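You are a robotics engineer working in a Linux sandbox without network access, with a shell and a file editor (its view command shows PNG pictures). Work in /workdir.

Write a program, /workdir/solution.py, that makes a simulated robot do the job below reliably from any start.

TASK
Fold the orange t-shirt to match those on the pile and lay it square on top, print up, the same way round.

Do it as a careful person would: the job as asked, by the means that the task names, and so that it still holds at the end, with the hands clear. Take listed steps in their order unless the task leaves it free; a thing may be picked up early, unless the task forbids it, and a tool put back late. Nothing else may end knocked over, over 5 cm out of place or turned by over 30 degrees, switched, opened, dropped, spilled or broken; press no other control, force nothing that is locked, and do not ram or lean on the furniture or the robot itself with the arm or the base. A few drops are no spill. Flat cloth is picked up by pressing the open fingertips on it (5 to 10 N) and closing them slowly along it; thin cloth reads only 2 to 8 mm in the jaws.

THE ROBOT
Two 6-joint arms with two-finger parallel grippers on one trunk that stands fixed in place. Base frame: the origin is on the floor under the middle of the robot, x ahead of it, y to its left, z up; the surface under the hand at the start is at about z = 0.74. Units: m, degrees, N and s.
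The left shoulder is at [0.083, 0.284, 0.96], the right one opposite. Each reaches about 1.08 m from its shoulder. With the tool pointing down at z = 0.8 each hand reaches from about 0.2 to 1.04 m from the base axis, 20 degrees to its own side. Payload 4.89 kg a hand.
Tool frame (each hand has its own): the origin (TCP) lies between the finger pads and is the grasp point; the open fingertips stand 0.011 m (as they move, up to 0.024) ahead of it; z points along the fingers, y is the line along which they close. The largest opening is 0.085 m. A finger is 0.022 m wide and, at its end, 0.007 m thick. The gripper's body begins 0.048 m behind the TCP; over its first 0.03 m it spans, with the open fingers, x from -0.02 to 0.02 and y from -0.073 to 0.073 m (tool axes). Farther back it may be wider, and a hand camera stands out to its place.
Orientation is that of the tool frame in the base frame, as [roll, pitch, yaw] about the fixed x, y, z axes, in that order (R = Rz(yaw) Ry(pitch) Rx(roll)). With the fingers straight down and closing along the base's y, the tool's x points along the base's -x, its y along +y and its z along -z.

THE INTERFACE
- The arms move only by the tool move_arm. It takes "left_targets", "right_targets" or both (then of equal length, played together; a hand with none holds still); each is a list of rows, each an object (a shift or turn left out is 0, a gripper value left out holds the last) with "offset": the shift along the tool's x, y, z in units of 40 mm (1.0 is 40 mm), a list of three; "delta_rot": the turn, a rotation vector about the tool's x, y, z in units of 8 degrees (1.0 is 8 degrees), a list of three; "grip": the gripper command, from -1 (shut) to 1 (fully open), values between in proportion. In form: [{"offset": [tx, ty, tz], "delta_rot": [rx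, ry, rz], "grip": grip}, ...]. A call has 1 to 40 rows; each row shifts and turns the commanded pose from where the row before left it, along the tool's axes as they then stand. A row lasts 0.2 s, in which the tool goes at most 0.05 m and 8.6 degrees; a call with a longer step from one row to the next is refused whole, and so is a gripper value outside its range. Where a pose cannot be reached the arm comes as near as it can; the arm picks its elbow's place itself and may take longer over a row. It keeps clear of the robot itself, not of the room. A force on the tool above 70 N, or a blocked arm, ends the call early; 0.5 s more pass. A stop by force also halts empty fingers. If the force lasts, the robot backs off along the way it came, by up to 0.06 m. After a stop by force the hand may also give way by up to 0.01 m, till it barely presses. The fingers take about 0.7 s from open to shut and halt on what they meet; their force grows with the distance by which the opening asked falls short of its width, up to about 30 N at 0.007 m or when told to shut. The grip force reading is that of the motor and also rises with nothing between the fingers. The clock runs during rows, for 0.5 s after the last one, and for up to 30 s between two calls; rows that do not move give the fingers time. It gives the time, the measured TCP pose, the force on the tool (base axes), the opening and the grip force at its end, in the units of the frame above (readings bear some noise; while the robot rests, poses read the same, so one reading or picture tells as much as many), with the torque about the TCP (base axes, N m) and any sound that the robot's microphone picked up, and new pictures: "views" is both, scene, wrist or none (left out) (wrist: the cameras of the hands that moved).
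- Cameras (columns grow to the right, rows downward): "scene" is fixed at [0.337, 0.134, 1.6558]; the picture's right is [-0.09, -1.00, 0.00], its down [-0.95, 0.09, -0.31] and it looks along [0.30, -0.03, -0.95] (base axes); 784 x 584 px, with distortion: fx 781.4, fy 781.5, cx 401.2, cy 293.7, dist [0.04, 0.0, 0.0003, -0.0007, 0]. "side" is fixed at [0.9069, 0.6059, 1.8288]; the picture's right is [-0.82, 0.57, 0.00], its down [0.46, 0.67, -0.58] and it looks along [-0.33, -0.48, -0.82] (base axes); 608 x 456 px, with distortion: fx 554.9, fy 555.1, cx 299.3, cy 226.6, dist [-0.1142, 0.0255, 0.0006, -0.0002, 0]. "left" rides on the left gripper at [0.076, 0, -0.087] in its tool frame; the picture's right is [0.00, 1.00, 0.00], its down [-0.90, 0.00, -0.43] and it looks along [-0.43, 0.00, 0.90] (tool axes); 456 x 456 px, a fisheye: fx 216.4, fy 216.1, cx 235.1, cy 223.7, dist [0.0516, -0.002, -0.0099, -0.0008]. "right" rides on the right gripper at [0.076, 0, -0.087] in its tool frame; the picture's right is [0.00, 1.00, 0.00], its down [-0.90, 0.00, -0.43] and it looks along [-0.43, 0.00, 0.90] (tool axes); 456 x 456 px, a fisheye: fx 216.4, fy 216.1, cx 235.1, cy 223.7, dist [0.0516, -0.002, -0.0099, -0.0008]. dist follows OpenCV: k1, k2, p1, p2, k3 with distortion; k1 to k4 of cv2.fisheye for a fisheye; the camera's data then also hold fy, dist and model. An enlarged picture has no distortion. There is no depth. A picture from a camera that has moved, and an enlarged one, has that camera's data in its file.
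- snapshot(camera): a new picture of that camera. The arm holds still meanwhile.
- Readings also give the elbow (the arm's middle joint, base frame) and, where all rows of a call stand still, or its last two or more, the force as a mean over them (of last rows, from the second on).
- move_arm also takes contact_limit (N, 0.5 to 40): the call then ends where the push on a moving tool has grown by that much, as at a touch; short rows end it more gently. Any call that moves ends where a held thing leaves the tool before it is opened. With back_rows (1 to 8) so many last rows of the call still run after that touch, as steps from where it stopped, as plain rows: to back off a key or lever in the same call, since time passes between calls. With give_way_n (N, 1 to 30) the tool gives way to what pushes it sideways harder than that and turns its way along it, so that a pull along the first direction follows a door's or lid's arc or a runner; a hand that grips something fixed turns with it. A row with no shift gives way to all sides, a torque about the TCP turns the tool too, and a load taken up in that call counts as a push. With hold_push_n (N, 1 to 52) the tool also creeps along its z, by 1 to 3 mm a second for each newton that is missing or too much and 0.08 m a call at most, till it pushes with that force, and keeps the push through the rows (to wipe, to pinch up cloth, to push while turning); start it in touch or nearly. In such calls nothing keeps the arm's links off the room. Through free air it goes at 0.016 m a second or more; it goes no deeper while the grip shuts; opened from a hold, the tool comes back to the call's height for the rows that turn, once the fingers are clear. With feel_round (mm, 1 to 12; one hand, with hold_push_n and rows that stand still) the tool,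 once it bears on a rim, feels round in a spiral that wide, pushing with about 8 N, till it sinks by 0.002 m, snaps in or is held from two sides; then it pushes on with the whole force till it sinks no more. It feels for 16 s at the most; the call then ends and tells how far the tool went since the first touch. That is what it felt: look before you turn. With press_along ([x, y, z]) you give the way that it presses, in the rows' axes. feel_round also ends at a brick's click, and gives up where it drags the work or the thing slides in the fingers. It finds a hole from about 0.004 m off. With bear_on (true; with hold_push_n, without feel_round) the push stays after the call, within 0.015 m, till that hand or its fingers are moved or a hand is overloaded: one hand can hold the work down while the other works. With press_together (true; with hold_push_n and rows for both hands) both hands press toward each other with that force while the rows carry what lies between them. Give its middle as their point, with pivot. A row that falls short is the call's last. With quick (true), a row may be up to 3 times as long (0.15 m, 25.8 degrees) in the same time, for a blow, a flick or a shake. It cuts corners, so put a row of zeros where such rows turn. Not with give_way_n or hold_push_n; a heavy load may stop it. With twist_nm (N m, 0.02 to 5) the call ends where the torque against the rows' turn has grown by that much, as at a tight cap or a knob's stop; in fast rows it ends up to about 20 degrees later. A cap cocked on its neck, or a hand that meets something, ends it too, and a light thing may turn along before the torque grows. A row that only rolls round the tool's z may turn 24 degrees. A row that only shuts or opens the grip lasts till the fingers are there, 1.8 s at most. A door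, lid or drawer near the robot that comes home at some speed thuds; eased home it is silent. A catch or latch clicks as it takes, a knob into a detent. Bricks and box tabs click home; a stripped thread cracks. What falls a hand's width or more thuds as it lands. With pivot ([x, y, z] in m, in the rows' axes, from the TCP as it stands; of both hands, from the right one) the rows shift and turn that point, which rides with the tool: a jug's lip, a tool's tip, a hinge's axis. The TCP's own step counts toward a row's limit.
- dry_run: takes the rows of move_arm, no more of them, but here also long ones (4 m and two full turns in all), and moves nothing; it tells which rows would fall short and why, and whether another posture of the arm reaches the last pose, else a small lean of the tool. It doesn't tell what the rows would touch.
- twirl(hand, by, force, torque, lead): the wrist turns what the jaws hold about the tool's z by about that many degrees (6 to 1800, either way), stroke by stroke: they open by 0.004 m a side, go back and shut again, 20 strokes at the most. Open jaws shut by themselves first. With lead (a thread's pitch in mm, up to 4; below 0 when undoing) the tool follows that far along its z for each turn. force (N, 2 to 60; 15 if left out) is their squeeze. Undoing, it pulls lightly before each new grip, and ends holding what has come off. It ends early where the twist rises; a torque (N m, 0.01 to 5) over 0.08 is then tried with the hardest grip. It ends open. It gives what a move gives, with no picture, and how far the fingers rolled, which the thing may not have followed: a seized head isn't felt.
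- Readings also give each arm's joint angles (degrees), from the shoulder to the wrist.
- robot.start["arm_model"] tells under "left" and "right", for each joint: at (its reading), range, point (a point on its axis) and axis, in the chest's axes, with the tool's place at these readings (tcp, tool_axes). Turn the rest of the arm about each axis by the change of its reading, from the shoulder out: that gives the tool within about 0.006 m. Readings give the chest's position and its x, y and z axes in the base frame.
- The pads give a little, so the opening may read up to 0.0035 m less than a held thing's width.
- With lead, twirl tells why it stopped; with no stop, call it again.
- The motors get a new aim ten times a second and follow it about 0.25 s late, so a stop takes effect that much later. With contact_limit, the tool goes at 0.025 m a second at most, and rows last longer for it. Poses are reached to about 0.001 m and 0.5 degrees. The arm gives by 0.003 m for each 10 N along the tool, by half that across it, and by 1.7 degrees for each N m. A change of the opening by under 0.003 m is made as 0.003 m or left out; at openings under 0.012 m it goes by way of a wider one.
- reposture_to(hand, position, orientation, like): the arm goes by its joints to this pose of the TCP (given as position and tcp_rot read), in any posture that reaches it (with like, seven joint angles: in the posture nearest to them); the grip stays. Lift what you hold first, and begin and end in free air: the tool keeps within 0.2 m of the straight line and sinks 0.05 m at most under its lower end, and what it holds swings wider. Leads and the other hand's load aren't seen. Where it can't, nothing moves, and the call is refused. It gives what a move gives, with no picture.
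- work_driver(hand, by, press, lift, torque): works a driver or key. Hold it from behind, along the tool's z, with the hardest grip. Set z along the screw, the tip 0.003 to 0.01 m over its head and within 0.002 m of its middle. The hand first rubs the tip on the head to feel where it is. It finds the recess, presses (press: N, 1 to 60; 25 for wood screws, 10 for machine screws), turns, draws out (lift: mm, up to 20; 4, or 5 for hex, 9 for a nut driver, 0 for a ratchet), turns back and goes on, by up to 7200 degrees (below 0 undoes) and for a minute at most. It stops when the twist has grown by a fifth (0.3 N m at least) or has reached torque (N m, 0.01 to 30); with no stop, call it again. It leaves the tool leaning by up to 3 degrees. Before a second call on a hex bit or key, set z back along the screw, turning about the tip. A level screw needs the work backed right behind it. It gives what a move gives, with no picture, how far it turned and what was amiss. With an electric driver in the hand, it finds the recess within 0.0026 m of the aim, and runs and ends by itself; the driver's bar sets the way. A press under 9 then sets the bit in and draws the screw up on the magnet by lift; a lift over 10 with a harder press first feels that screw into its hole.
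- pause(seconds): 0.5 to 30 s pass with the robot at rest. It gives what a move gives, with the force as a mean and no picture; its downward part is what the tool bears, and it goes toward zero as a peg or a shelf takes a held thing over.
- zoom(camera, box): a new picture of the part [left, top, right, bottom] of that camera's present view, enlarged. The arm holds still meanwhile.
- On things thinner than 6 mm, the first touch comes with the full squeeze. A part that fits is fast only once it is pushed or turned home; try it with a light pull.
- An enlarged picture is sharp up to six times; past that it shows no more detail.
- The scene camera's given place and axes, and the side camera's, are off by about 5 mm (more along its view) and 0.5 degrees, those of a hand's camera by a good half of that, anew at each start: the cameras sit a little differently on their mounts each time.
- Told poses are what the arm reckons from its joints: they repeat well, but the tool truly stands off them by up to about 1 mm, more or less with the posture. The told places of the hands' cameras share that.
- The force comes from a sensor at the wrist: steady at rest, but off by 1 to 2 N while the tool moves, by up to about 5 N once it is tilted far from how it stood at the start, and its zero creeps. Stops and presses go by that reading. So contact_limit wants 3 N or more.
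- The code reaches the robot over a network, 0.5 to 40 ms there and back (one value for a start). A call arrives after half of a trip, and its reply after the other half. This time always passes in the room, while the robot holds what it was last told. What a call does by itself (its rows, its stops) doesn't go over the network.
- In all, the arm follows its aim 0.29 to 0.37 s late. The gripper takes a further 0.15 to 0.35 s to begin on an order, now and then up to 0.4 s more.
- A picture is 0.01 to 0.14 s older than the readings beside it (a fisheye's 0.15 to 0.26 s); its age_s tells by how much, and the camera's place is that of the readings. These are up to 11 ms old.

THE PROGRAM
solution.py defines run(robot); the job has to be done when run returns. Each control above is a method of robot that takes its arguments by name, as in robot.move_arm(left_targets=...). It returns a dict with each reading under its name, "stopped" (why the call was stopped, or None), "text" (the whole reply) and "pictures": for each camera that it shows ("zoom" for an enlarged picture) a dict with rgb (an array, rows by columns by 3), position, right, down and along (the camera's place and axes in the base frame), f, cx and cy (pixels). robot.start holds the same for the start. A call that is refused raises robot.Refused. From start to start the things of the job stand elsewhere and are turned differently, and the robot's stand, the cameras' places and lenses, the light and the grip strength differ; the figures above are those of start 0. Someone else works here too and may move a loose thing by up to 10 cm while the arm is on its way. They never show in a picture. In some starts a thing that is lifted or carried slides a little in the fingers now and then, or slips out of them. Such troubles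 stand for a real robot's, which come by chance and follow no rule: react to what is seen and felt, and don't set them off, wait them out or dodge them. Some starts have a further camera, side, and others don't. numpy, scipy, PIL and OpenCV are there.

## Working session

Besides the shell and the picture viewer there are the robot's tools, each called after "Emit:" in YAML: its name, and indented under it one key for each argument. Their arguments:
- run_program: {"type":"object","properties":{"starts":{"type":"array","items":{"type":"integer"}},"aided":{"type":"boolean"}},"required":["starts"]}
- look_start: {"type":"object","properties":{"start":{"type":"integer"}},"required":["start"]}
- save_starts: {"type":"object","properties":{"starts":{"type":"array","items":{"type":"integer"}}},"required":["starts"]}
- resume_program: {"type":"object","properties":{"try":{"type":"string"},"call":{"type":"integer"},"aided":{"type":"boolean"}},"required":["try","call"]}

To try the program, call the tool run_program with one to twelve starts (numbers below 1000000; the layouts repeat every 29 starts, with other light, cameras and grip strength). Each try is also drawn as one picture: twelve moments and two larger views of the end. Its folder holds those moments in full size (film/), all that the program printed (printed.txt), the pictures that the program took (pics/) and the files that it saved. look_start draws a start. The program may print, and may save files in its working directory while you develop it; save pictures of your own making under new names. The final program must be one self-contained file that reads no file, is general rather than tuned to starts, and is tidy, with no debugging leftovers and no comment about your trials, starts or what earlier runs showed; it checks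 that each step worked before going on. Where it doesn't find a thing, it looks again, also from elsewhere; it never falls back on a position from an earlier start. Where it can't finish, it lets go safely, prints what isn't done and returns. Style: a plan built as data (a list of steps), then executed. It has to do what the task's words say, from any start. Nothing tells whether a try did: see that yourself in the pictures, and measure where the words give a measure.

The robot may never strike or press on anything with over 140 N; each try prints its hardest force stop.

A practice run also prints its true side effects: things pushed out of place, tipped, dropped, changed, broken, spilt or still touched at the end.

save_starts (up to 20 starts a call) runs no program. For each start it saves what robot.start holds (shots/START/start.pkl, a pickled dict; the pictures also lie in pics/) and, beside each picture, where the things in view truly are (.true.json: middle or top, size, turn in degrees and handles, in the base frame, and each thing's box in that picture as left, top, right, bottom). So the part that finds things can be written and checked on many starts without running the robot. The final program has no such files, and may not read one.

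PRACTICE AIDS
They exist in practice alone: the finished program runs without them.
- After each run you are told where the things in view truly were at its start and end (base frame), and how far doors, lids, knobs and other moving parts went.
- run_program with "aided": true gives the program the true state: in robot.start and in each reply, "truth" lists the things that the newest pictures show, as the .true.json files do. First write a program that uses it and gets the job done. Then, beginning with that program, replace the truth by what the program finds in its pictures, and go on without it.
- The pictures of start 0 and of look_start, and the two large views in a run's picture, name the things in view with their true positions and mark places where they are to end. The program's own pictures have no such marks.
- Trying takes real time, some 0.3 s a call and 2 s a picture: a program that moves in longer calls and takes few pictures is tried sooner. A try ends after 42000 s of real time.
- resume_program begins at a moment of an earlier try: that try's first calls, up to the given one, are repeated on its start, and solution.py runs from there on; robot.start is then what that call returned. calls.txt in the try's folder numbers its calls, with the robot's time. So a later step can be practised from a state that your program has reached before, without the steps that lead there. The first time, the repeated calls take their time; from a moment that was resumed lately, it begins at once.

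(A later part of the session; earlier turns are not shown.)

```bash
cd /workdir && sed -n 1,420p src/c_job.py
```

```text
# ---------------------------------------------------------------- the job

TOLERANCE = 0.025       # of the folded shirt's size and edges
LAX = True
PILE_GUESS = TABLE_Z + 0.06
CROSS, DOUBLE, PACE, SLACK, MAX_LAYS, MAX_PULLS = 30, 0.15, 1, 0.03, 2, 3
HEM_W, CORNER_V, SLEEVE_V, SLEEVE_W, HEM_AT, OVER, BEYOND, HEM_GRIP = 0.215, 0.025, 0.135, 0.06, 0.02, 0.033, 0.033, "across"


class Job:
    """What is known of the table, the pile and the shirt."""

    def __init__(self, robot):
        self.robot = robot
        self.arms = Arms(robot)
        self.pile_hand, self.free_hand = HANDS
        self.table = None       # its least and greatest (x, y)
        self.pile = None
        self.home = None        # where the pile lay before the hands pushed it
        self.work = None        # the frame in which the shirt is to be spread
        self.folding = None     # the frame in which it is to be folded
        self.seen = None        # the shirt's patch at the last look
        self.shirt = None       # the frame in which it lies
        self.span = self.length = self.grips = None     # how the folded shirt is held
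        self.corners = None     # for each hand, a corner of the hem and the way in from it
        self.surveys = self.lays = self.pulls = 0

    def picture(self, hand):
        return self.robot.snapshot(camera=hand)["pictures"][hand]

    def look(self, hand, xy, height, park=True):
        """A picture from one hand's camera; the other hand goes out of the way unless it holds the shirt."""
        other = {OTHER[hand]: parked(OTHER[hand])} if park else {}
        self.arms.move({hand: viewing(hand, xy, height), **other, "pace": 2}, {hand: Goal()})
        return self.picture(hand)

    def cloth(self, picture, xy, z=TABLE_Z + 0.004):
        """The loose shirt in a picture."""
        plane = Map(picture, xy, 0.45, z)
        self.seen = Patch(plane, ~plane.cover(self.pile.corners(0.012), self.pile.top))
        return self.seen

    def see(self, xy, height=0.52, z=TABLE_Z + 0.004):
        return self.cloth(self.look(self.free_hand, xy, height), xy, z)

    def see_folds(self):
        return self.see(self.shirt.at(0, 0.23), z=TABLE_Z + 0.007)

    def see_print(self, near, z):
        """The gear on top of the pile, its height, and a picture from right above it."""
        places = near.origin - [0, SIDE[self.pile_hand] * 0.16], near.origin
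        pictures = [self.look(self.pile_hand, xy, 0.42) for xy in places][::-1]
        return *place_print(pictures, near, z), pictures[0]

    def see_pile(self, near, z):
        gear, top, picture = self.see_print(near, z)
        self.pile = measure_pile(picture, gear, top)

    def on_table(self, xy, margin):
        return np.all((xy > self.table[0] + margin) & (xy < self.table[1] - margin), axis=-1)

    def tip_bite(self, hand, measure):
        """A pinch of the tip at which a measure of the shirt's points is greatest, of those the hand can get at."""
        points = self.seen.points
        free = self.on_table(points, 0.01) & (self.pile.distance(points) > 0.04)
        free &= np.linalg.norm(points - arm_base(hand)[:2], axis=1) < 1.05
        if not free.any():
            raise Setback(f"the {hand} hand can't get at the shirt")
        tip, inward = self.seen.tip(np.where(free, measure, -np.inf))
        return Bite(tip + 0.014 * inward, tuple(closing_yaw(inward) + turn for turn in (0, 30, -30, 60, -60)))


def held(frame, span, v, z, grips, floor=TABLE_Z):
    """A leg with the fingertips of both hands level, `span` apart across a frame."""
    return {hand: holding(hand, frame.at(SIDE[hand] * span / 2, v), z, grips[hand], floor) for hand in HANDS}


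def fold_over(arms, bites, ends, land):
    """Pinch an edge, carry it over its crease in an arc and lay it down, `land` above the table."""
    grips = pinch(arms, bites, alone=len(bites) == 1)
    legs = []
    for part in np.linspace(0, 1, 9)[1:]:
        way = (1 - np.cos(np.pi * part)) / 2
        rise = 0.19 * np.sin(np.pi * part) + 0.235 * (1 - abs(2 * way - 1))
        legs.append({})
        for hand, bite in bites.items():
            run = ends[hand] - bite.point
            z = TABLE_Z + part * land + rise * np.linalg.norm(run)
            legs[-1][hand] = holding(hand, bite.point + way * run, z, grips[hand])
    arms.move(*legs)
    arms.check_grip(bites)
    let_go(arms, bites, unit(sum(ends[hand] - bite.point for hand, bite in bites.items())))


# ---- finding things

def choose_frame(job, widths, bites, pile_later):
    """The frame that has the shirt on the table, clear of the pile and best within reach.

    `widths` gives its half width at some v, and `bites` the (u, v) that the left hand has to get at.
    Its collar points the other way than those on the pile, as it is turned over at the end.
    """
    u, v = np.array([(u, v) for v, half in widths for u in np.linspace(-half, half, 5)]).T
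    bites = np.array(bites)
    necks = np.dstack(np.meshgrid(np.arange(0.25, 1, 0.01), np.arange(-0.45, 0.45, 0.01))).reshape(-1, 1, 2)
    straight = 0 if job.pile.frame.along[0] < 0 else 180
    best, least = None, np.inf
    for turn in range(-20, 21, 5):
        frame = Frame(np.zeros(2), straight + turn)
        points = necks + frame.at(u, v)
        off_table = np.maximum(job.table[0] - points, points - job.table[1]).max(axis=(1, 2))
        cost = 40 * np.maximum(off_table + 0.025, 0) + 10 * np.maximum(off_table + 0.08, 0) ** 2
        cost += 20 * np.maximum(0.08 - job.pile.distance(points).min(axis=1), 0) + 0.002 * abs(turn)
        cost += 20 * np.maximum(0.19 - pile_later.distance(necks[:, 0] + frame.at(0, 0.12)), 0)
        for hand in HANDS:
            places = necks + frame.at(SIDE[hand] * bites[:, 0], bites[:, 1])
            reach = np.linalg.norm(places - arm_base(hand)[:2], axis=2)
            cost += np.sum(12 * (reach - np.clip(reach, 0.42, 0.86)) ** 2 + 0.5 * (reach - 0.65) ** 2, axis=1)
        if cost.min() < least:
            best, least = Frame(necks[cost.argmin(), 0], frame.angle), cost.min()
    return best


def choose_frames(job):
    """Choose where to spread the shirt and where to fold it."""
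    way, distance = push_needed(job)
    ends = [(0.08, 0), (0.08, HEM[1])]
    job.work = choose_frame(job, ((0, 0.1), (0.12, 0.27), (0.27, 0.27), (0.42, 0.27), HEM[::-1]),
                            [*ends, (0, 0.16)], job.pile)
    across = (-0.21, 0.14) if job.work.along[0] > 0 else (-0.16, 0.45)
    job.folding = choose_frame(job, ((0, 0.1), (0.08, 0.22), (0.2, 0.23), (0.25, 0.18), HEM[::-1]),
                               [*ends, across], job.pile.moved(distance * way))


def overview(job):
    """A picture of the table from each hand, from another place each time."""
    x, y = ((0.55, 0.35), (0.65, 0.25), (0.5, 0.48))[job.surveys % 3]
    job.surveys += 1
    job.arms.move({hand: Goal(np.array([x, SIDE[hand] * y, 1.3]), pointing_down(0), FULL_OPENING)
                   for hand in HANDS}, {"left": Goal()})
    return {hand: job.picture(hand) for hand in HANDS}


def survey(job):
    """Find the pile, the table and the loose shirt, and choose where to work."""
    pictures = overview(job)
    gear = spot_print(pictures.values(), PILE_GUESS)
    job.pile_hand, job.free_hand = HANDS if gear.origin[1] > 0 else HANDS[::-1]
    job.see_pile(gear, PILE_GUESS)
    cloth = job.cloth(pictures[job.free_hand], np.array([0.65, 0]))
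    job.table = find_table(pictures.values(), (gear.origin + cloth.middle) / 2)
    job.table[1, 0] = min(job.table[1, 0], job.table[0, 0] + 0.75)
    choose_frames(job)
    return "take a tip"


def find_shirt(job):
    """Look for the shirt anew. If it isn't on the table, take it off the pile."""
    pictures = overview(job)
    for hand in (job.free_hand, job.pile_hand):
        with suppress(Setback):
            job.cloth(pictures[hand], np.array([0.65, 0.2 * SIDE[hand]]))
            return
    pile = job.pile
    near = pile.frame.at(SIDE[job.pile_hand] * 0.06, pile.length / 2 - 0.05)
    pinch(job.arms, {job.pile_hand: Bite(near, (closing_yaw(pile.frame.along),), 0.04, 0.005, pile.top)}, alone=True)
    job.arms.move({job.pile_hand: job.arms.raised(job.pile_hand, 0.4)})
    put_down(job)
    job.see(job.work.at(0, 0.23))


# ---- spreading the shirt

def take_tip(job):
    """Pinch the tip that sticks out farthest, unless the hem lies open already."""
    hand = job.free_hand
    cloth = job.see(job.seen.middle, 0.45)
    job.corners = hem_corners(cloth)
    if job.corners and job.pulls < MAX_PULLS:
        return "pull it straight"
    offsets = cloth.points - cloth.middle
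    pinch(job.arms, {hand: job.tip_bite(hand, np.linalg.norm(offsets, axis=1) + 0.2 * SIDE[hand] * offsets[:, 1])})
    job.lays = job.pulls = 0
    return None


def take_opposite_tip(job):
    """Hang the shirt from the held tip, trail it onto the table and pinch its far end."""
    arms, hand = job.arms, job.free_hand
    down = pointing_down(closing_yaw(job.work.across) - 55)

    def over(u, height):
        return {hand: holding(hand, job.work.at(SIDE[hand] * u, 0.16), TABLE_Z + height, down)}

    arms.move({hand: arms.raised(hand, 0.2)}, over(-0.25, 0.62))
    arms.move(over(-0.19, 0.56), over(0.1, 0.47), over(0.37, 0.24))
    arms.check_grip([hand])
    middle = job.work.at(-SIDE[hand] * 0.08, 0.16)
    cloth = job.cloth(job.look(job.pile_hand, middle, 0.36, park=False), middle)
    distances = np.linalg.norm(cloth.points - arms.tip(hand)[:2], axis=1)
    pinch(arms, {job.pile_hand: job.tip_bite(job.pile_hand, distances)})


def lay_out(job):
    """Stretch the shirt between the held tips and draw it down onto the table."""
    arms, work = job.arms, job.work
    yaw = closing_yaw(work.across)
    grips = {job.pile_hand: pointing_down(yaw), job.free_hand: pointing_down(yaw - 90)}
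    high = TABLE_Z + 0.39
    start = next((v for v in np.arange(0.45, 0.3, -0.01) if all(held(work, 0.54, v, high, grips).values())), 0.3)
    arms.move({hand: arms.raised(hand, 0.12) for hand in HANDS},
              held(work, np.clip(arms.span(), 0.22, 0.47), start, high, grips))
    apart = np.append((DIAGONAL + 0.01 - arms.span()) / 2 * work.across, 0)
    arms.move({hand: arms.shifted(hand, SIDE[hand] * apart) for hand in HANDS}, contact_limit=3)
    arms.check_grip(HANDS)
    path = ((start - 0.1, 0.305, 0.008), (0.1, 0.07, 0.008), (0.07, 0.016, 0.02))
    arms.move(*[held(work, arms.span() - slack, v, TABLE_Z + height, grips) for v, height, slack in path])
    arms.check_grip(HANDS)
    let_go(arms, HANDS)
    job.lays += 1


def see_hem(job):
    """See that the hem lies open. If the shirt lies doubled instead, take its loose tip and the crease's far end."""
    cloth = job.see(job.work.at(0, 0.24))
    job.corners = hem_corners(cloth)
    if job.corners:
        return None
    if job.lays >= MAX_LAYS:
        raise Setback("the shirt hasn't come open", "take a tip")
    u, v = job.work.coords(cloth.points)
    hand = "left" if u[v.argmax()] > 0 else "right"
    outward = SIDE[hand] * u
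    pinch(job.arms, {hand: job.tip_bite(hand, v + 0.3 * outward),
                     OTHER[hand]: job.tip_bite(OTHER[hand], -outward - 0.5 * v)})
    return "lay it out"


def take_hem(job):
    """Pinch the hem's corners. Gives the span to hold them at."""
    hem = job.corners["left"][0] - job.corners["right"][0]
    yaws = closing_yaw(hem, heading(hem) - 90), closing_yaw(hem[::-1] * (1, -1))
    pinch(job.arms, {hand: Bite(corner + 0.018 * inward, yaws) for hand, (corner, inward) in job.corners.items()})
    return min(np.linalg.norm(hem), 2 * HEM[0]) - SLACK


def pull_straight(job):
    """Lift the shirt by the hem's corners, so that its creases fall out, and draw it down flat.

    It is laid the other way for a moment first: the sleeves then droop upward and fall open.
    """
    arms, span = job.arms, take_hem(job)
    job.pulls += 1
    grips = dict.fromkeys(HANDS, pointing_down(closing_yaw(job.folding.across)))

    def along(*path, pace=1):
        arms.move(*[{**held(job.folding, span, v, TABLE_Z + height, grips), "pace": pace} for v, height in path])

    if DOUBLE:
        along((0.36, 0.49))
        along((0.28, 0.43), (-0.02, DOUBLE))
    along((-0.056, 0.48))
    along((0.034, 0.43), (0.424, 0.07), (0.454, 0.014), pace=PACE)
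    arms.check_grip(HANDS)
    let_go(arms, HANDS)


def swap_corners(job):
    """Turn the hem a quarter round and lay it down there, so that each hand can take the other's corner."""
    arms, span, side = job.arms, take_hem(job), SIDE[job.free_hand]
    middle = np.array([max(0.62, job.table[0, 0] + 0.2), 0])
    for turn, y, height in ((0, 0.15, 0.48), (90, 0.32, 0.48), (90, 0.19, 0.24), (90, 0.08, 0.07), (90, -0.01, 0.014)):
        frame = Frame(middle + (0, side * y), -side * turn * 0.999)
        arms.move(held(frame, span, 0, TABLE_Z + height, dict.fromkeys(HANDS, pointing_down(frame.angle))))
    arms.check_grip(HANDS)
    places = {OTHER[hand]: arms.tip(hand)[:2] for hand in HANDS}
    let_go(arms, HANDS)
    cloth = job.see(middle + (0, side * 0.15))
    outside = {hand: place + 0.1 * (unit(place - frame.origin) - (0, side)) for hand, place in places.items()}
    job.corners = {hand: cloth.tip(-np.linalg.norm(cloth.points - outside[hand], axis=1)) for hand in HANDS}


def check_flat(job):
    """See that the shirt lies flat with its print down, and find the line from its neck to its hem."""
    cloth = job.see(job.folding.at(0, 0.23))
    edges = [COLLAR_EDGE, one_side(SIDE_EDGE, 1), one_side(SIDE_EDGE, -1), HEM_EDGE]
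    body = cloth.fit(job.folding, np.hstack(edges))
    print_up = cloth.print_area > 0.002
    if not print_up and max(cloth.misfit(body, edge) for edge in edges) < 0.015:
        neck = cloth.fit(body, COLLAR_EDGE, 0.02, 8).origin
        job.shirt = Frame(neck, heading(body.at(0, HEM[1]) - neck))
        return None
    job.corners = hem_corners(cloth)
    if not job.corners or job.pulls >= MAX_PULLS:
        raise Setback("the shirt doesn't lie flat with its print down", "take a tip")
    if print_up:
        swap_corners(job)
    return "pull it straight"


# ---- folding it

def edge_point(job, side, v, inset):
    """The point a little inside the shirt's edge, on the side of that hand."""
    edge = max(SIDE[side] * np.array(job.seen.sides(job.shirt, v)))
    return job.shirt.at(SIDE[side] * (edge - inset), v)


def fold_side(job, side, land):
    """Take one side by its sleeve and by its hem's corner, and lay it over towards the middle.

    The crease runs inward a little at the hem: a broad flap stays folded when the shirt is lifted.
    """
    shirt, out = job.shirt, SIDE[side]
    sleeve_hand = OTHER[side] if shirt.along[0] > 0 else side
    hem = job.see_folds().ends(shirt, out * 0.14)[1]
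    bites = {sleeve_hand: Bite(edge_point(job, side, SLEEVE_V, 0.016), (closing_yaw(shirt.along, -90 * SIDE[sleeve_hand]),),
                               lean=0 if sleeve_hand == side else CROSS),
             OTHER[sleeve_hand]: Bite(edge_point(job, side, hem - CORNER_V, 0.013), (closing_yaw(shirt.across),))}
    top, bottom = shirt.at(out * (job.pile.width + SLEEVE_W) / 2, 0.14), shirt.at(out * HEM_W / 2, 0.45)
    normal = direction_of(heading(bottom - top) + 90)
    ends = {hand: bite.point + 2 * ((top - bite.point) @ normal) * normal for hand, bite in bites.items()}
    fold_over(job.arms, bites, ends, land)


def fold_first_side(job):
    fold_side(job, job.pile_hand, 0.015)


def fold_second_side(job):
    fold_side(job, job.free_hand, 0.02)


def even_sides(job):
    """Fold in what still stands out at the sides, until the shirt is as wide as the pile."""
    shirt, half = job.shirt, job.pile.width / 2
    vs = np.array([0.435, 0.38, 0.32, 0.26, 0.2, 0.15, 0.1, 0.065])
    for last in (False, False, True):
        cloth = job.see_folds()
        right, left = np.array([cloth.sides(shirt, v) for v in vs]).T
        excess = {"left": left - half, "right": -right - half}
        log('     excess', _r(excess["left"]), _r(excess["right"]))
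        side = max(HANDS, key=lambda side: excess[side].max())
        if excess[side].max() < 0.024:
            return
        if not last:
            v = vs[excess[side].argmax()]
            bite = Bite(edge_point(job, side, v, 0.011), (closing_yaw(shirt.across),))
            end = shirt.at(SIDE[side] * (2 * half - 0.008) - shirt.coords(bite.point)[0], v)
            fold_over(job.arms, {side: bite}, {side: end}, 0.016)
    raise Setback("the sides aren't folded in evenly")


def fold_hem(job):
    """Lay the hem over onto the shoulders."""
    shirt, cloth = job.shirt, job.see_folds()
    collar = np.mean([cloth.ends(shirt, u)[0] for u in (-0.06, -0.05, 0.05, 0.06)])
    chest = np.mean([cloth.sides(shirt, collar + v) for v in (0.06, 0.1, 0.14)])
    right, left = cloth.sides(shirt, collar + 0.44)
    middle = (left + right) / 2
    across = HEM_GRIP == "across"
    half = max((left - right) / 2 - (0.014 if across else 0.025), 0.066)
    bites, ends = {}, {}
    for hand in HANDS:
        hem = cloth.ends(shirt, middle + SIDE[hand] * 0.06)[1]
        point = shirt.at(middle + SIDE[hand] * half, hem - 0.015)
        if across:
            bites[hand] = Bite(point, (closing_yaw(shirt.across),), 0.032, 0.002)
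        else:
            bites[hand] = Bite(point, (closing_yaw(shirt.along, -90 * SIDE[hand]),), 0.04, 0.002)
        ends[hand] = shirt.at(chest + SIDE[hand] * half, collar + HEM_AT)
    fold_over(job.arms, bites, ends, 0.026)


# ---- laying it on the pile

def laying(pile, span, length, grips):
    """The legs that draw the hanging shirt down onto the pile, collar first; None if they are out of reach."""
    end = length - BEYOND
    for over in (OVER, 0.015, 0):
        path = ((-over, length + 0.025), (0.035, end - 0.03), (0.11, end - 0.095), (end - 0.05, 0.07), (end, 0.032))
        legs = [held(pile.frame, span, x - length / 2, pile.top + z, grips, pile.top + 0.01) for x, z in path]
        if all(goal for leg in legs for goal in leg.values()):
            tips = [goal.position + goal.rotation.apply([0, 0, fingertip(0)]) for goal in legs[-1].values()]
            if max(tip[2] for tip in tips) < pile.top + 0.045:
                return legs
    return None


def within_reach(pile):
    grips = {hand: pointing_down(closing_yaw(pile.frame.along, -90 * SIDE[hand])) for hand in HANDS}
    return laying(pile, pile.width - 0.04, pile.length + 0.005, grips) is not None


def pushing(job, pile, way, distance):
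    """The legs in which two fingertips push the pile at its foot, along an axis; None if that can't be done.

    The wrist stays well inside the table's ends, as there may be walls.
    """
    hand = job.pile_hand
    depth = np.abs(pile.frame.coords(pile.frame.origin + way)) @ (pile.width, pile.length)
    foot = pile.frame.origin - (depth / 2 + 0.011) * way
    yaw = heading(way) if abs(heading(way)) < 125 else heading(-way)
    path = ((-0.035, 0.13, 1), (-0.035, 0.005, 1), (distance, 0.005, int(distance / 0.012) + 4),
            (distance - 0.04, 0.005, 1), (distance - 0.04, 0.13, 1))
    for lean in (30, 20, 10, 0):
        rotation = leaned(pointing_down(yaw), lean, way)
        legs = [{hand: touching(foot + ahead * way, TABLE_Z + height, rotation, 0.06), "rows": rows}
                for ahead, height, rows in path]
        wrist = legs[0][hand].position - rotation.apply([0, 0, 0.3])
        if (job.table[0, 1] + 0.07 < wrist[1] < job.table[1, 1] - 0.07
                and all(in_reach(hand, leg[hand].position, rotation) for leg in legs)):
            return legs
    return None


def axes(pile):
    return [direction_of(pile.frame.angle + turn) for turn in (0, 90, 180, 270)]
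```

```bash
cd /workdir && sed -n 420,620p src/c_job.py; cat src/z_dev.py; cat dev/build.py; cat src/mess.py
```

```text
    return [direction_of(pile.frame.angle + turn) for turn in (0, 90, 180, 270)]


def push_pile(job, way, distance):
    """Push the pile along one of its axes, and see by the print on top where it has gone."""
    pile = job.pile
    legs = pushing(job, pile, way, distance)
    if legs is None:
        raise Setback("the pile can't be pushed from here")
    before, top, _ = job.see_print(pile.frame, pile.top)
    job.arms.move(legs[0])
    job.arms.move(*legs[1:])
    job.pile = pile.moved(distance * way)
    after = job.see_print(job.pile.frame, top)[0]
    middle = after.at(*before.coords(pile.frame.origin))
    job.pile = replace(pile, frame=Frame(middle, pile.frame.angle + after.angle - before.angle))
    log('     pushed', _r(distance * way), _r(middle - pile.frame.origin), after.angle - before.angle)


def push_needed(job, keep_off=()):
    """The shortest push, as its way and length, after which both hands reach across the pile."""
    pile = job.pile
    if within_reach(pile):
        return pile.frame.along, 0
    for distance in np.arange(0.03, 0.32, 0.01):
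        for way in axes(pile):
            there = pile.moved(distance * way)
            if (job.on_table(there.frame.origin, 0.08) and all(there.distance(xy) > 0.14 for xy in keep_off)
                    and within_reach(pile.moved((distance - 0.01) * way))
                    and pushing(job, pile, way, distance) and pushing(job, there, -way, distance)):
                return way, distance
    raise Setback("the pile is out of reach")


def draw_pile_near(job):
    """See where the pile lies now. If one hand can't reach across it, push it nearer for the time being."""
    job.see_pile(job.pile.frame, job.pile.top)
    way, distance = push_needed(job, [job.shirt.at(0, 0.12)])
    if distance > 0:
        if job.home is None:
            job.home = job.pile.frame.origin
        push_pile(job, way, distance)
        if not within_reach(job.pile):
            raise Setback("the pile hasn't come near enough")


def take_bundle(job):
    """See that the folded shirt has the pile's size, and pinch the two corners of its folded end."""
    shirt = job.shirt
    cloth = job.see(shirt.at(0, 0.12), 0.4, TABLE_Z + 0.012)
    right, left = np.median([cloth.sides(shirt, v) for v in np.linspace(0.06, 0.19, 5)], axis=0)
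    collar, fold = np.median([cloth.ends(shirt, u) for u in np.linspace(-0.06, 0.06, 7)], axis=0)
    log('     bundle', _r([left, right, collar, fold]))
    job.shirt = shirt = Frame(shirt.at((left + right) / 2, collar), shirt.angle)
    width, length = left - right, fold - collar + 0.012
    job.span, job.length = np.clip(width - 0.05, 0.14, job.pile.width - 0.04), min(length, job.pile.length + 0.005)
    if max(abs(width - job.pile.width), abs(length - job.pile.length)) > TOLERANCE and not LAX:
        raise Setback("the folded shirt hasn't the pile's size")
    bites = {}
    for hand in HANDS:
        u = SIDE[hand] * job.span / 2
        point = shirt.at(u, cloth.ends(shirt, u)[1] - 0.015)
        choices = closing_yaw(shirt.along, -90 * SIDE[hand]), heading(point - arm_base(hand)[:2])
        bites[hand] = Bite(point, choices, 0.04, 0.005)
    job.grips = pinch(job.arms, bites)


def stack(job):
    """Lift the folded shirt, carry it to the pile and draw it down on top, print up."""
    arms, shirt, pile, span, length = job.arms, job.shirt, job.pile, job.span, job.length
    turn = Rotation.from_euler("z", pile.frame.angle - shirt.angle - 180, degrees=True)
    legs = laying(pile, span, length, {hand: turn * grip for hand, grip in job.grips.items()})
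    if legs is None:
        raise Setback("the pile is out of reach")
    lift = ((0.15, 0.85), (0.02, 0.99), (0.02, pile.top + length + 0.035))
    arms.move(*[held(shirt, span, v, z, job.grips) for v, z in lift])
    arms.move(legs[0], {"left": Goal()})
    arms.check_grip(HANDS)
    arms.move(*legs[1:3])
    arms.move(*legs[3:])
    let_go(arms, HANDS, pile.frame.along)


def check_stack(job):
    """See that the shirt lies square on the pile with its print up."""
    pile = job.pile
    gear, top, picture = job.see_print(pile.frame, pile.top + 0.02)
    plane = Map(picture, pile.frame.origin, 0.25, pile.top + 0.008)
    u, v = pile.frame.coords(Patch(plane).points)
    gear_u, gear_v = pile.frame.coords(gear.origin)
    log('     stack rise', _r(top - pile.top), 'gear', _r([gear_u, gear_v - pile.gear]), 'turn', gear.angle - pile.frame.angle,
        'out', _r([u.max() - pile.width / 2, -u.min() - pile.width / 2, -v.min() - pile.length / 2, v.max() - pile.length / 2]))
    _save(Map(picture, pile.frame.origin, 0.225, pile.top + 0.01, 0.001), 'm999_stack.png', [(pile.corners(), (0, 255, 0))])
    if not 0.006 < top - pile.top < 0.05:
        raise Setback("the shirt doesn't lie flat on the pile")
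    off = abs(gear_u), abs(gear_v - pile.gear), np.abs(u).max() - pile.width / 2, np.abs(v).max() - pile.length / 2
    if max(off) > TOLERANCE or abs(gear.angle - pile.frame.angle) > 10:
        raise Setback("the shirt doesn't lie square on the pile")


def return_pile(job):
    """Push the pile back to its place, if it was moved, and take the hands away."""
    def way_home():
        return np.zeros(2) if job.home is None else job.home - job.pile.frame.origin

    if np.linalg.norm(way_home()) < 0.02:
        job.arms.park()
        return None
    way = max(axes(job.pile), key=lambda way: way_home() @ way)
    push_pile(job, way, way_home() @ way)
    if np.linalg.norm(way_home()) >= 0.02:
        raise Setback("the pile isn't back in its place")
    return "check the pile"


class Step(NamedTuple):
    """`act` may give the name of the step to do next; `resume` names the one to go on from when it fails.

    With `again`, the step itself gets a second go after a pinch that caught nothing.
    """

    name: str
    act: Callable
    resume: str = "find the shirt"
    again: bool = False


PLAN = [
    Step("survey the table", survey, "survey the table"),
    Step("find the shirt", find_shirt),
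    Step("take a tip", take_tip),
    Step("take the opposite tip", take_opposite_tip),
    Step("lay it out", lay_out),
    Step("see that the hem lies open", see_hem),
    Step("pull it straight", pull_straight),
    Step("see that it lies flat", check_flat),
    Step("fold one side in", fold_first_side, again=True),
    Step("fold the other side in", fold_second_side, again=True),
    Step("even the sides", even_sides, again=True),
    Step("fold the hem up", fold_hem, again=True),
    Step("have the pile within reach", draw_pile_near, "have the pile within reach"),
    Step("take the folded shirt", take_bundle, again=True),
    Step("lay it on the pile", stack),
    Step("check the pile", check_stack),
    Step("leave the pile in its place", return_pile, "leave the pile in its place"),
]
MAX_SETBACKS = 8


def put_down(job):
    """Lay down whatever is held, on the free part of the table, and take the hands away."""
    arms = job.arms
    holders = [hand for hand in HANDS if 0.0004 <= arms.opening(hand) < 0.02]
    with suppress(Setback):
        if any(arms.tip(hand)[2] > TABLE_Z + 0.06 for hand in holders):
            if len(holders) == 1:
                arms.park([OTHER[holders[0]]])
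            offsets = {hand: arms.tip(hand)[:2] - np.mean([arms.tip(h)[:2] for h in holders], axis=0) for hand in holders}
            arms.move({hand: arms.raised(hand, max(0, TABLE_Z + 0.5 - arms.tip(hand)[2])) for hand in holders},
                      *[{hand: holding(hand, job.work.at(0, v) + offsets[hand], TABLE_Z + height, pointing_down(0))
                         for hand in holders} for v, height in ((0.3, 0.5), (0.15, 0.03))])
    with suppress(Setback):
        if holders:
            let_go(arms, holders)
    with suppress(Setback):
        arms.park()


def run(robot):
    job = Job(robot)
    names = [step.name for step in PLAN]
    index = setbacks = 0
    failed = None
    while index < len(PLAN):
        step = PLAN[index]
        try:
            following = step.act(job)
            index = names.index(following) if following else index + 1
        except Setback as setback:
            print(f"Couldn't {step.name}: {setback}.")
            put_down(job)
            setbacks += 1
            if setbacks > MAX_SETBACKS:
                with suppress(Setback):
                    return_pile(job)
                print("Not done: " + ", ".join(names[index:]) + ".")
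                return
            if not (step.again and isinstance(setback, Miss) and step is not failed):
                index = names.index(setback.resume or step.resume)
            failed = step
    print("The shirt is folded and lies on the pile.")


# ---- development only
import time as _t, pickle as _pk
_LOG=open('log.txt','w'); _T0=_t.time(); _N=[0,0]
def log(*a): print(*a,file=_LOG,flush=True)
def _r(x,n=3): return np.round(np.asarray(x,float),n).tolist()
class _Rob:
    def __init__(s,r): s.r=r; s.start=r.start; s.Refused=r.Refused; s.t=0; s.near=False
    def __getattr__(s,k):
        f=getattr(s.r,k)
        def g(**kw):
            if k=='move_arm' and V.get('views') and _STEP[0] not in ('survey','check_stack') and s.near: kw['views']='both' if _STEP[0] in V['views'] else 'scene'
            d=f(**kw); _N[0]+=1
            if k=='move_arm':
                s.near=any(d[h+'_gripper_width']<.07 for h in HANDS)
                if kw.get('views') and _STEP[0] in V.get('side',()) and 'side' in s.start['pictures']: s.r.snapshot(camera='side'); _N[0]+=1
            if k=='move_arm':
                s.t=d['time']; hs=[h for h in HANDS if h+'_targets' in kw]
                log(f"#{_N[0]} [{_t.time()-_T0:.0f}] t={d['time']:.1f} n={len(kw[hs[0]+'_targets'])}",*[f"{h[0].upper()} {_r(d[h+'_position'])} F{_r(d[h+'_wrist_force'],0)} w{d[h+'_gripper_width']*1e3:.1f}/{d[h+'_grasp_force']:.0f}" for h in hs],(d['stopped'] or '')[:70])
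                for x in d['text'].split('\n'):
                    if x and not x.startswith(('left','right','chest','time','stopped','done','truth')): log('     >',x[:200])
            else: log(f'#{_N[0]} {k} {kw}')
            for t in d.get('truth') or []:
                if t['name']=='orange t-shirt' and k=='snapshot': log('     tee',t['own_corners'],t['neck'],t['top_z'])
                if t['name'].startswith('folded') and k=='snapshot' and 'pile' in _STEP[0]+'pile'*(_STEP[0] in ('survey','check_stack')): log('     truepile',t.get('middle') or t.get('centre'),t['yaw'])
            return d
        return g
_MAPS=[]
def _save(plane,name,pts=(),mask=None):
    im=(plane.rgb*(0.45+0.55*plane.seen[...,None])).astype('u1').copy()
    if mask is not None: cv2.drawContours(im,cv2.findContours(mask.astype('u1'),cv2.RETR_LIST,cv2.CHAIN_APPROX_NONE)[0],-1,(255,255,0),1)
    for P,c in pts:
        for p in np.reshape(P,(-1,2)): cv2.circle(im,tuple(int(round(x)) for x in ((p-plane.corner)/plane.cell)[::-1]),1 if len(np.reshape(P,(-1,2)))>4 else 3,c,-1)
    im=np.ascontiguousarray(im[::-1,::-1]); cv2.imwrite(name,im[...,::-1])
_cloth=Job.cloth
def _c(self,*a,**k):
    p=_cloth(self,*a,**k); p.name=f'm{_N[0]:03d}_{_STEP[0]}.png'; p.pts=[]; _MAPS[:]=[p]; _save(p.plane,p.name); log('     area %.4f print %.4f'%(p.area,p.print_area),_r(p.middle)); return p
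Job.cloth=_c
_fit=Patch.fit
def _f(self,guess,edge,*a,**k):
    if _Q: return _fit(self,guess,edge,*a,**k)
    fr=_fit(self,guess,edge,*a,**k); m=_mis(self,fr,edge); log('     fit',_r(guess.origin),round(guess.angle),'->',_r(fr.origin),round(fr.angle,1),'misfit %.4f'%m)
    if hasattr(self,'pts'): self.pts+=[(fr.at(*edge),(0,255,0) if not self.pts else (255,255,255))]; _save(self.plane,self.name,self.pts)
    return fr
Patch.fit=_f
_mis=Patch.misfit
def _m(self,fr,edge):
    m=_mis(self,fr,edge); _Q or log('     misfit %.4f n=%d'%(m,edge.shape[1])); return m
Patch.misfit=_m
_Q=[]; _hc=hem_corners
def hem_corners(c):
    _Q.append(1); r=_hc(c); _Q.clear(); log('     hem',r and [_r(x[0]) for x in r.values()]); return r
_pinch=pinch
def pinch(arms,bites,*a,**k):
    log('     bites',{h:(_r(b.point),round(b.yaws[0])) for h,b in bites.items()})
    if _MAPS: p=_MAPS[0]; p.pts+=[(b.point,(0,255,255)) for b in bites.values()]; _save(p.plane,p.name,p.pts)
    return _pinch(arms,bites,*a,**k)
_STEP=['']; V={}
def _wrap(f):
    def g(job):
        _STEP[0]=f.__name__; log('==',f.__name__); _N[1]+=1
        if job.robot.t>V.get('tmax',400) or f.__name__==V.get('stop'): raise SystemExit
        try: r=f(job)
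        except Setback as e:
            log('SETBACK',f.__name__,e,e.resume)
            if not any(x in str(e) for x in V.get('lenient',())): raise
            r=None
        if f.__name__=='draw_pile_near': log('     now',_r(job.pile.frame.origin),round(job.pile.frame.angle,1),_r([job.pile.width,job.pile.length,job.pile.top,job.pile.gear]))
        if f.__name__=='check_flat' and job.shirt: log('     shirt',_r(job.shirt.origin,4),round(job.shirt.angle,2))
        if f.__name__=='survey': log('     work',_r(job.work.origin),job.work.angle,'fold',_r(job.folding.origin),job.folding.angle,'table',_r(job.table),'pile',_r(job.pile.frame.origin),round(job.pile.frame.angle),_r([job.pile.width,job.pile.length,job.pile.top]))
        return r
    return g
_run=run
def run(robot):
    global MAX_SETBACKS
    V.update(KEYS.get(str(round(float(robot.start['pictures']['scene']['position'][0]),4)),KEYS.get('*',{}))); log('variant',V)
    MAX_SETBACKS=V.get('setbacks',MAX_SETBACKS); globals().update({k:v for k,v in V.items() if k.isupper()})
    PLAN[:]=[s._replace(act=_wrap(globals()[V.get(s.act.__name__,s.act.__name__)])) for s in PLAN]
    try: _run(_Rob(robot))
    except SystemExit: log('cut')
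    except Exception:
        import traceback; log(traceback.format_exc()); print('CRASH')
"""build.py OUT 'dict of start->variant' [extra files]"""
import sys,pickle,os
def source(variants,extra=()):
    K={}
    for n,v in variants.items():
        if n=='*': K[n]=v; continue
        st=pickle.load(open(f'/workdir/shots/{n}/start.pkl','rb')); k=str(round(float(st['pictures']['scene']['position'][0]),4)); assert k not in K; K[k]={**variants.get('*',{}),**v}
    return ''.join(open(f'/workdir/src/{f}.py').read() for f in ('a_motion','b_sight','c_job',*extra,'z_dev'))+f'KEYS={K!r}\n'
if __name__=='__main__': open('/workdir/solution.py','w').write(source(eval(sys.argv[1]),sys.argv[2:]))


def mess(job):
    """dev: crumple the flat shirt and spread it again"""
    r=np.random.default_rng(int(job.robot.t*100)); h=job.free_hand; a=job.arms
    pinch(a,{h:Bite(job.shirt.at(r.uniform(-.12,.12),r.uniform(.1,.35)),(0,90))},alone=True)
    c=job.work.at(0,.2)
    a.move({h:holding(h,c,TABLE_Z+.36,pointing_down(0))},{h:holding(h,c+r.uniform(-.05,.05,2),TABLE_Z+.05,pointing_down(r.uniform(-80,80)))})
    let_go(a,[h]); job.pulls=9
    return "take a tip"
```

```bash
cd /workdir && ls dev runs | head -150 | tr '\n' ' '; echo; cat dev/side.py; cat dev/maps.py; cat dev/fin.py
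```

```text
dev: big.py build.py cloth.py e1.py e2.py e3.py e4.py em.py emu.py fake0.py films.py fin.py geo.py go.py h1.py h2.py h3.py h4.py h5.py heaps jit.py kin.py lay.py lib0.py lib1.py maps.py mont.py p1.py p2.py p3.py p4.py pics.py reach.py reach2.py reach3.py render.py sheet.py side.py src_009 src_010 src_011 src_012 src_013 src_014 src_015 strips.py t1.py t2.py t3.py t4.py t5.py t6.py t7.py tables.py tables.txt tr.py v1.py v2.py v3.py x.py  runs: 003_start0 004_start0 004_start1 004_start13 004_start14 004_start2 004_start21 004_start24 004_start27 004_start28 004_start4 004_start6 004_start7 005_start0 005_start1 005_start12 005_start13 005_start17 005_start20 005_start21 005_start22 005_start24 005_start26 005_start27 005_start4 007_start0 007_start1 007_start10 007_start11 007_start2 007_start3 007_start4 007_start5 007_start6 007_start7 007_start8 007_start9 008_start13 008_start14 008_start15 008_start16 008_start18 008_start19 008_start21 008_start22 008_start23 008_start25 008_start26 008_start27 009_start0 009_start13 009_start14 009_start16 009_start19 009_start24 009_start26 009_start28 009_start4 009_start5 009_start6 009_start9 010_start0 010_start13 010_start16 010_start19 010_start21 010_start24 010_start26 010_start28 010_start4 010_start5 010_start6 010_start9 011_start0 011_start13 011_start16 011_start19 011_start21 011_start24 011_start26 011_start28 011_start4 011_start5 011_start6 011_start9 012_start0 012_start13 
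"""side.py size half ROUND_startN:n,n,.. : pictures cropped round the pile (or TCP with AT=tcp)"""
import sys,cv2,numpy as np,json,re,glob
S,H=int(sys.argv[1]),float(sys.argv[2]); rows=[]
for a in sys.argv[3:]:
  d,fs=a.split(':'); D=f'/workdir/runs/{d}'; L=open(D+'/log.txt').read(); m=re.search(r'\]\] pile (\[.*?\])',L); P=np.array(eval(m[1])+[.88]); row=[]
  if fs.startswith('-'): fs=[f.split('/')[-1][:-4] for f in sorted(glob.glob(D+'/pics/*_side.png'))[int(fs):]]
  else: fs=[f if '_' in f else f'{int(f):03d}_side' for f in fs.split(',')]
  for f in fs:
    im=cv2.imread(f'{D}/pics/{f}.png'); c=json.load(open(f'{D}/pics/{f}.json')); r=P-c['position']; z=r@c['along']; x,y=c['cx']+c['f']*(r@c['right'])/z,c['cy']+c['f']*(r@c['down'])/z; h=int(H*c['f']/z)
    o=cv2.resize(cv2.getRectSubPix(im,(2*h,2*h),(float(x),float(y))),(S,S),interpolation=cv2.INTER_CUBIC); cv2.putText(o,d.split('start')[1]+' '+f,(2,13),0,.45,(0,255,255),1); row.append(o)
  rows.append(row)
n=max(map(len,rows)); cv2.imwrite('/workdir/view/a.jpg',np.vstack([np.hstack(r+[r[0]*0]*(n-len(r))) for r in rows]),[1,85])
"""maps.py ROUND [cols] [size] [starts..]: the maps of each try in a row"""
import sys,glob,cv2,numpy as np,os
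R=sys.argv[1]; cols=int(sys.argv[2]); S=int(sys.argv[3]); rows=[]; pat=os.environ.get('PAT','m*.png'); crop=int(os.environ.get('CROP',45))
ds=[glob.glob(f'/workdir/runs/{R}_start{n}')[0] for n in sys.argv[4:]] or sorted(glob.glob(f'/workdir/runs/{R}_start*'),key=lambda s:int(s.split('start')[1]))
ims=[]
for d in ds:
    F=sorted(sum([glob.glob(d+'/'+p) for p in pat.split(',')],[])); F=[f for f in F if 'survey' not in f]; row=[]
    for f in F[:cols if not os.environ.get('FLOW') else None]:
        im=cv2.imread(f); im=cv2.resize(im[crop:-crop or None,crop:-crop or None],(S,S),interpolation=cv2.INTER_AREA if S<360 else cv2.INTER_CUBIC); cv2.putText(im,d.split('start')[1]+' '+os.path.basename(f)[1:-4],(2,12),0,.42,(0,255,255),1); row.append(im)
    ims+=row if os.environ.get('FLOW') else row+[np.zeros((S,S,3),'u1')]*(cols-len(row))
ims+=[ims[0]*0]*(-len(ims)%cols)
cv2.imwrite('/workdir/view/a.jpg',np.vstack([np.hstack(ims[i:i+cols]) for i in range(0,len(ims),cols)]),[1,85])
"""fin.py ROUND cols size starts..: last wrist picture in the true pile frame (collar up), 1 cm ticks"""
import sys,glob,json,re,cv2,numpy as np,pickle
sys.path.insert(0,'/workdir/dev'); from h1 import *
def truepile(n):
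    T=json.load(open(glob.glob(f'/workdir/shots/{int(n)%29}/pics/*scene.true.json')[0]))
    T=[t for f in glob.glob(f'/workdir/shots/{int(n)%29}/pics/*.true.json') for t in (lambda x:x if isinstance(x,list) else x['things'])(json.load(open(f))) if t['name'].startswith('folded')]
    return max(T,key=lambda t:(t.get('middle') or t.get('centre'))[2])
if __name__=='__main__':
  R,cols,S=sys.argv[1],int(sys.argv[2]),int(sys.argv[3]); ims=[]
  for n in sys.argv[4:] or sorted([d.split('start')[1] for d in glob.glob(f'/workdir/runs/{R}_start*')],key=int):
    d=f'/workdir/runs/{R}_start{n}'; t=truepile(n); c=np.array((t.get('middle') or t.get('centre'))[:2]); fr=Frame(c,t['yaw']-90)
    p=load(sorted(glob.glob(d+'/pics/*_left.png')+glob.glob(d+'/pics/*_right.png'))[-1]); H=.17
    g=(np.arange(S)+.5)/S*2*H-H; V,U=np.meshgrid(g,g,indexing='ij'); right=direction_of(fr.angle+90)
    xy=c+U[...,None]*right+V[...,None]*fr.along; col,row,_=project(p,np.dstack([xy,np.full((S,S),.812)]))
    im=cv2.remap(np.ascontiguousarray(p['rgb'][...,::-1]),col.astype('f4'),row.astype('f4'),cv2.INTER_CUBIC); px=lambda u,v:(int((u+H)/2/H*S),int((v+H)/2/H*S))
    cv2.rectangle(im,px(-.1075,-.122),px(.1075,.122),(0,255,0),1); cv2.rectangle(im,px(-.1325,-.147),px(.1325,.147),(255,255,0),1)
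    m=re.findall(r'tee (\[\[.*\]\]) (\[.*?\]) (\S+)',open(d+'/log.txt').read())
    if m:
        for k,q in enumerate(eval(m[-1][0])+[eval(m[-1][1])]): w=np.array(q[:2])-c; cv2.circle(im,px(w@right,w@fr.along),3,[(255,0,0),(255,0,0),(0,0,0),(0,0,0),(255,0,255)][k],-1)
    cv2.putText(im,f'{n} '+(m[-1][2] if m else ''),(2,14),0,.5,(0,255,255),1); ims.append(im)
  ims+=[ims[0]*0]*(-len(ims)%cols); cv2.imwrite('/workdir/view/a.jpg',np.vstack([np.hstack(ims[i:i+cols]) for i in range(0,len(ims),cols)]),[1,88])
```

```bash
cd /workdir && grep -n "" runs/015_start15/log.txt | grep -E "#1(1[4-9]|2[0-9]) |==|>" | sed -n 1,200p | tail -40 | cut -c1-230; PAT='m*check_flat.png,m*fold_second*.png,m*even*.png,m*fold_hem.png,m*bundle.png,m999*' python3 dev/maps.py 015 7 250 1 10 17 12 7 2
```

```text
2:== survey
22:== take_tip
32:== take_opposite_tip
44:== lay_out
50:== see_hem
56:== pull_straight
68:== check_flat
73:     fit [0.53, 0.09] 0 -> [0.52, 0.104] -2.0 misfit 0.0041
78:     fit [0.52, 0.104] -2 -> [0.514, 0.106] -0.9 misfit 0.0008
80:== mess
88:== take_tip
98:== take_opposite_tip
111:== lay_out
117:== see_hem
127:== lay_out
141:== find_shirt
148:== take_tip
158:== take_opposite_tip
171:== lay_out
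177:== see_hem
179:#114 snapshot {'camera': 'left'}
184:#115 [5230] t=215.4 n=7 L [0.903, 0.266, 0.874] F[0.0, 0.0, -0.0] w34.9/0 R [0.54, -0.018, 0.873] F[0.0, 0.0, -0.0] w34.9/0 
185:#116 [5270] t=218.0 n=5 L [0.903, 0.267, 0.766] F[-2.0, 1.0, 6.0] w13.7/1 R [0.541, -0.017, 0.766] F[1.0, 1.0, 7.0] w13.3/1 
186:#117 [5306] t=219.6 n=2 L [0.903, 0.267, 0.766] F[-1.0, 1.0, 4.0] w4.3/3 R [0.54, -0.018, 0.766] F[1.0, 0.0, 3.0] w4.3/4 
187:== lay_out
188:#118 [5359] t=222.6 n=12 L [0.966, 0.279, 1.003] F[-1.0, -1.0, -1.0] w2.9/28 R [0.701, -0.074, 1.005] F[0.0, 0.0, 0.0] w2.9/29 
189:#119 [5383] t=224.0 n=11 L [0.984, 0.284, 1.037] F[-1.0, -1.0, -0.0] w2.9/29 R [0.755, -0.093, 1.045] F[0.0, 0.0, -0.0] w2.9/28 
190:#120 [5426] t=226.1 n=2 L [1.013, 0.283, 1.044] F[-2.0, -3.0, -1.0] w2.9/28 R [0.739, -0.117, 1.047] F[2.0, 2.0, -0.0] w2.9/29 stopped in row 2 (right hand): the force on the tool changed by as muc
191:#121 [5445] t=227.0 n=10 L [1.013, 0.284, 1.044] F[-2.0, -3.0, -1.0] w2.9/28 R [0.746, -0.116, 1.05] F[1.0, 2.0, 0.0] w2.9/29 
192:#122 [5481] t=228.4 n=9 L [1.048, 0.376, 0.927] F[-18.0, -18.0, -1.0] w3.2/28 R [0.666, -0.038, 0.921] F[18.0, 18.0, 1.0] w4.0/28 
193:#123 [5528] t=231.2 n=1 L [1.048, 0.376, 0.927] F[-1.0, -0.0, -0.0] w40.0/0 R [0.666, -0.039, 0.92] F[0.0, -0.0, 0.0] w40.3/0 
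194:#124 [5533] t=233.2 n=2 L [1.021, 0.405, 1.008] F[-1.0, -0.0, -0.0] w40.0/0 R [0.648, -0.047, 1.007] F[-0.0, -0.0, 0.0] w40.3/0 
195:== see_hem
196:#125 [5539] t=235.5 n=8 L [0.996, 0.416, 1.01] F[-0.0, -0.0, -1.0] w85.0/0 R [0.602, -0.107, 1.018] F[-0.0, -1.0, 0.0] w85.0/0 
197:#126 snapshot {'camera': 'left'}
200:#127 [5542] t=236.8 n=8 L [1.025, 0.421, 1.024] F[-1.0, -1.0, -0.0] w85.0/0 R [0.602, -0.107, 1.018] F[0.0, 0.0, 0.0] w85.0/0 
201:== find_shirt
```

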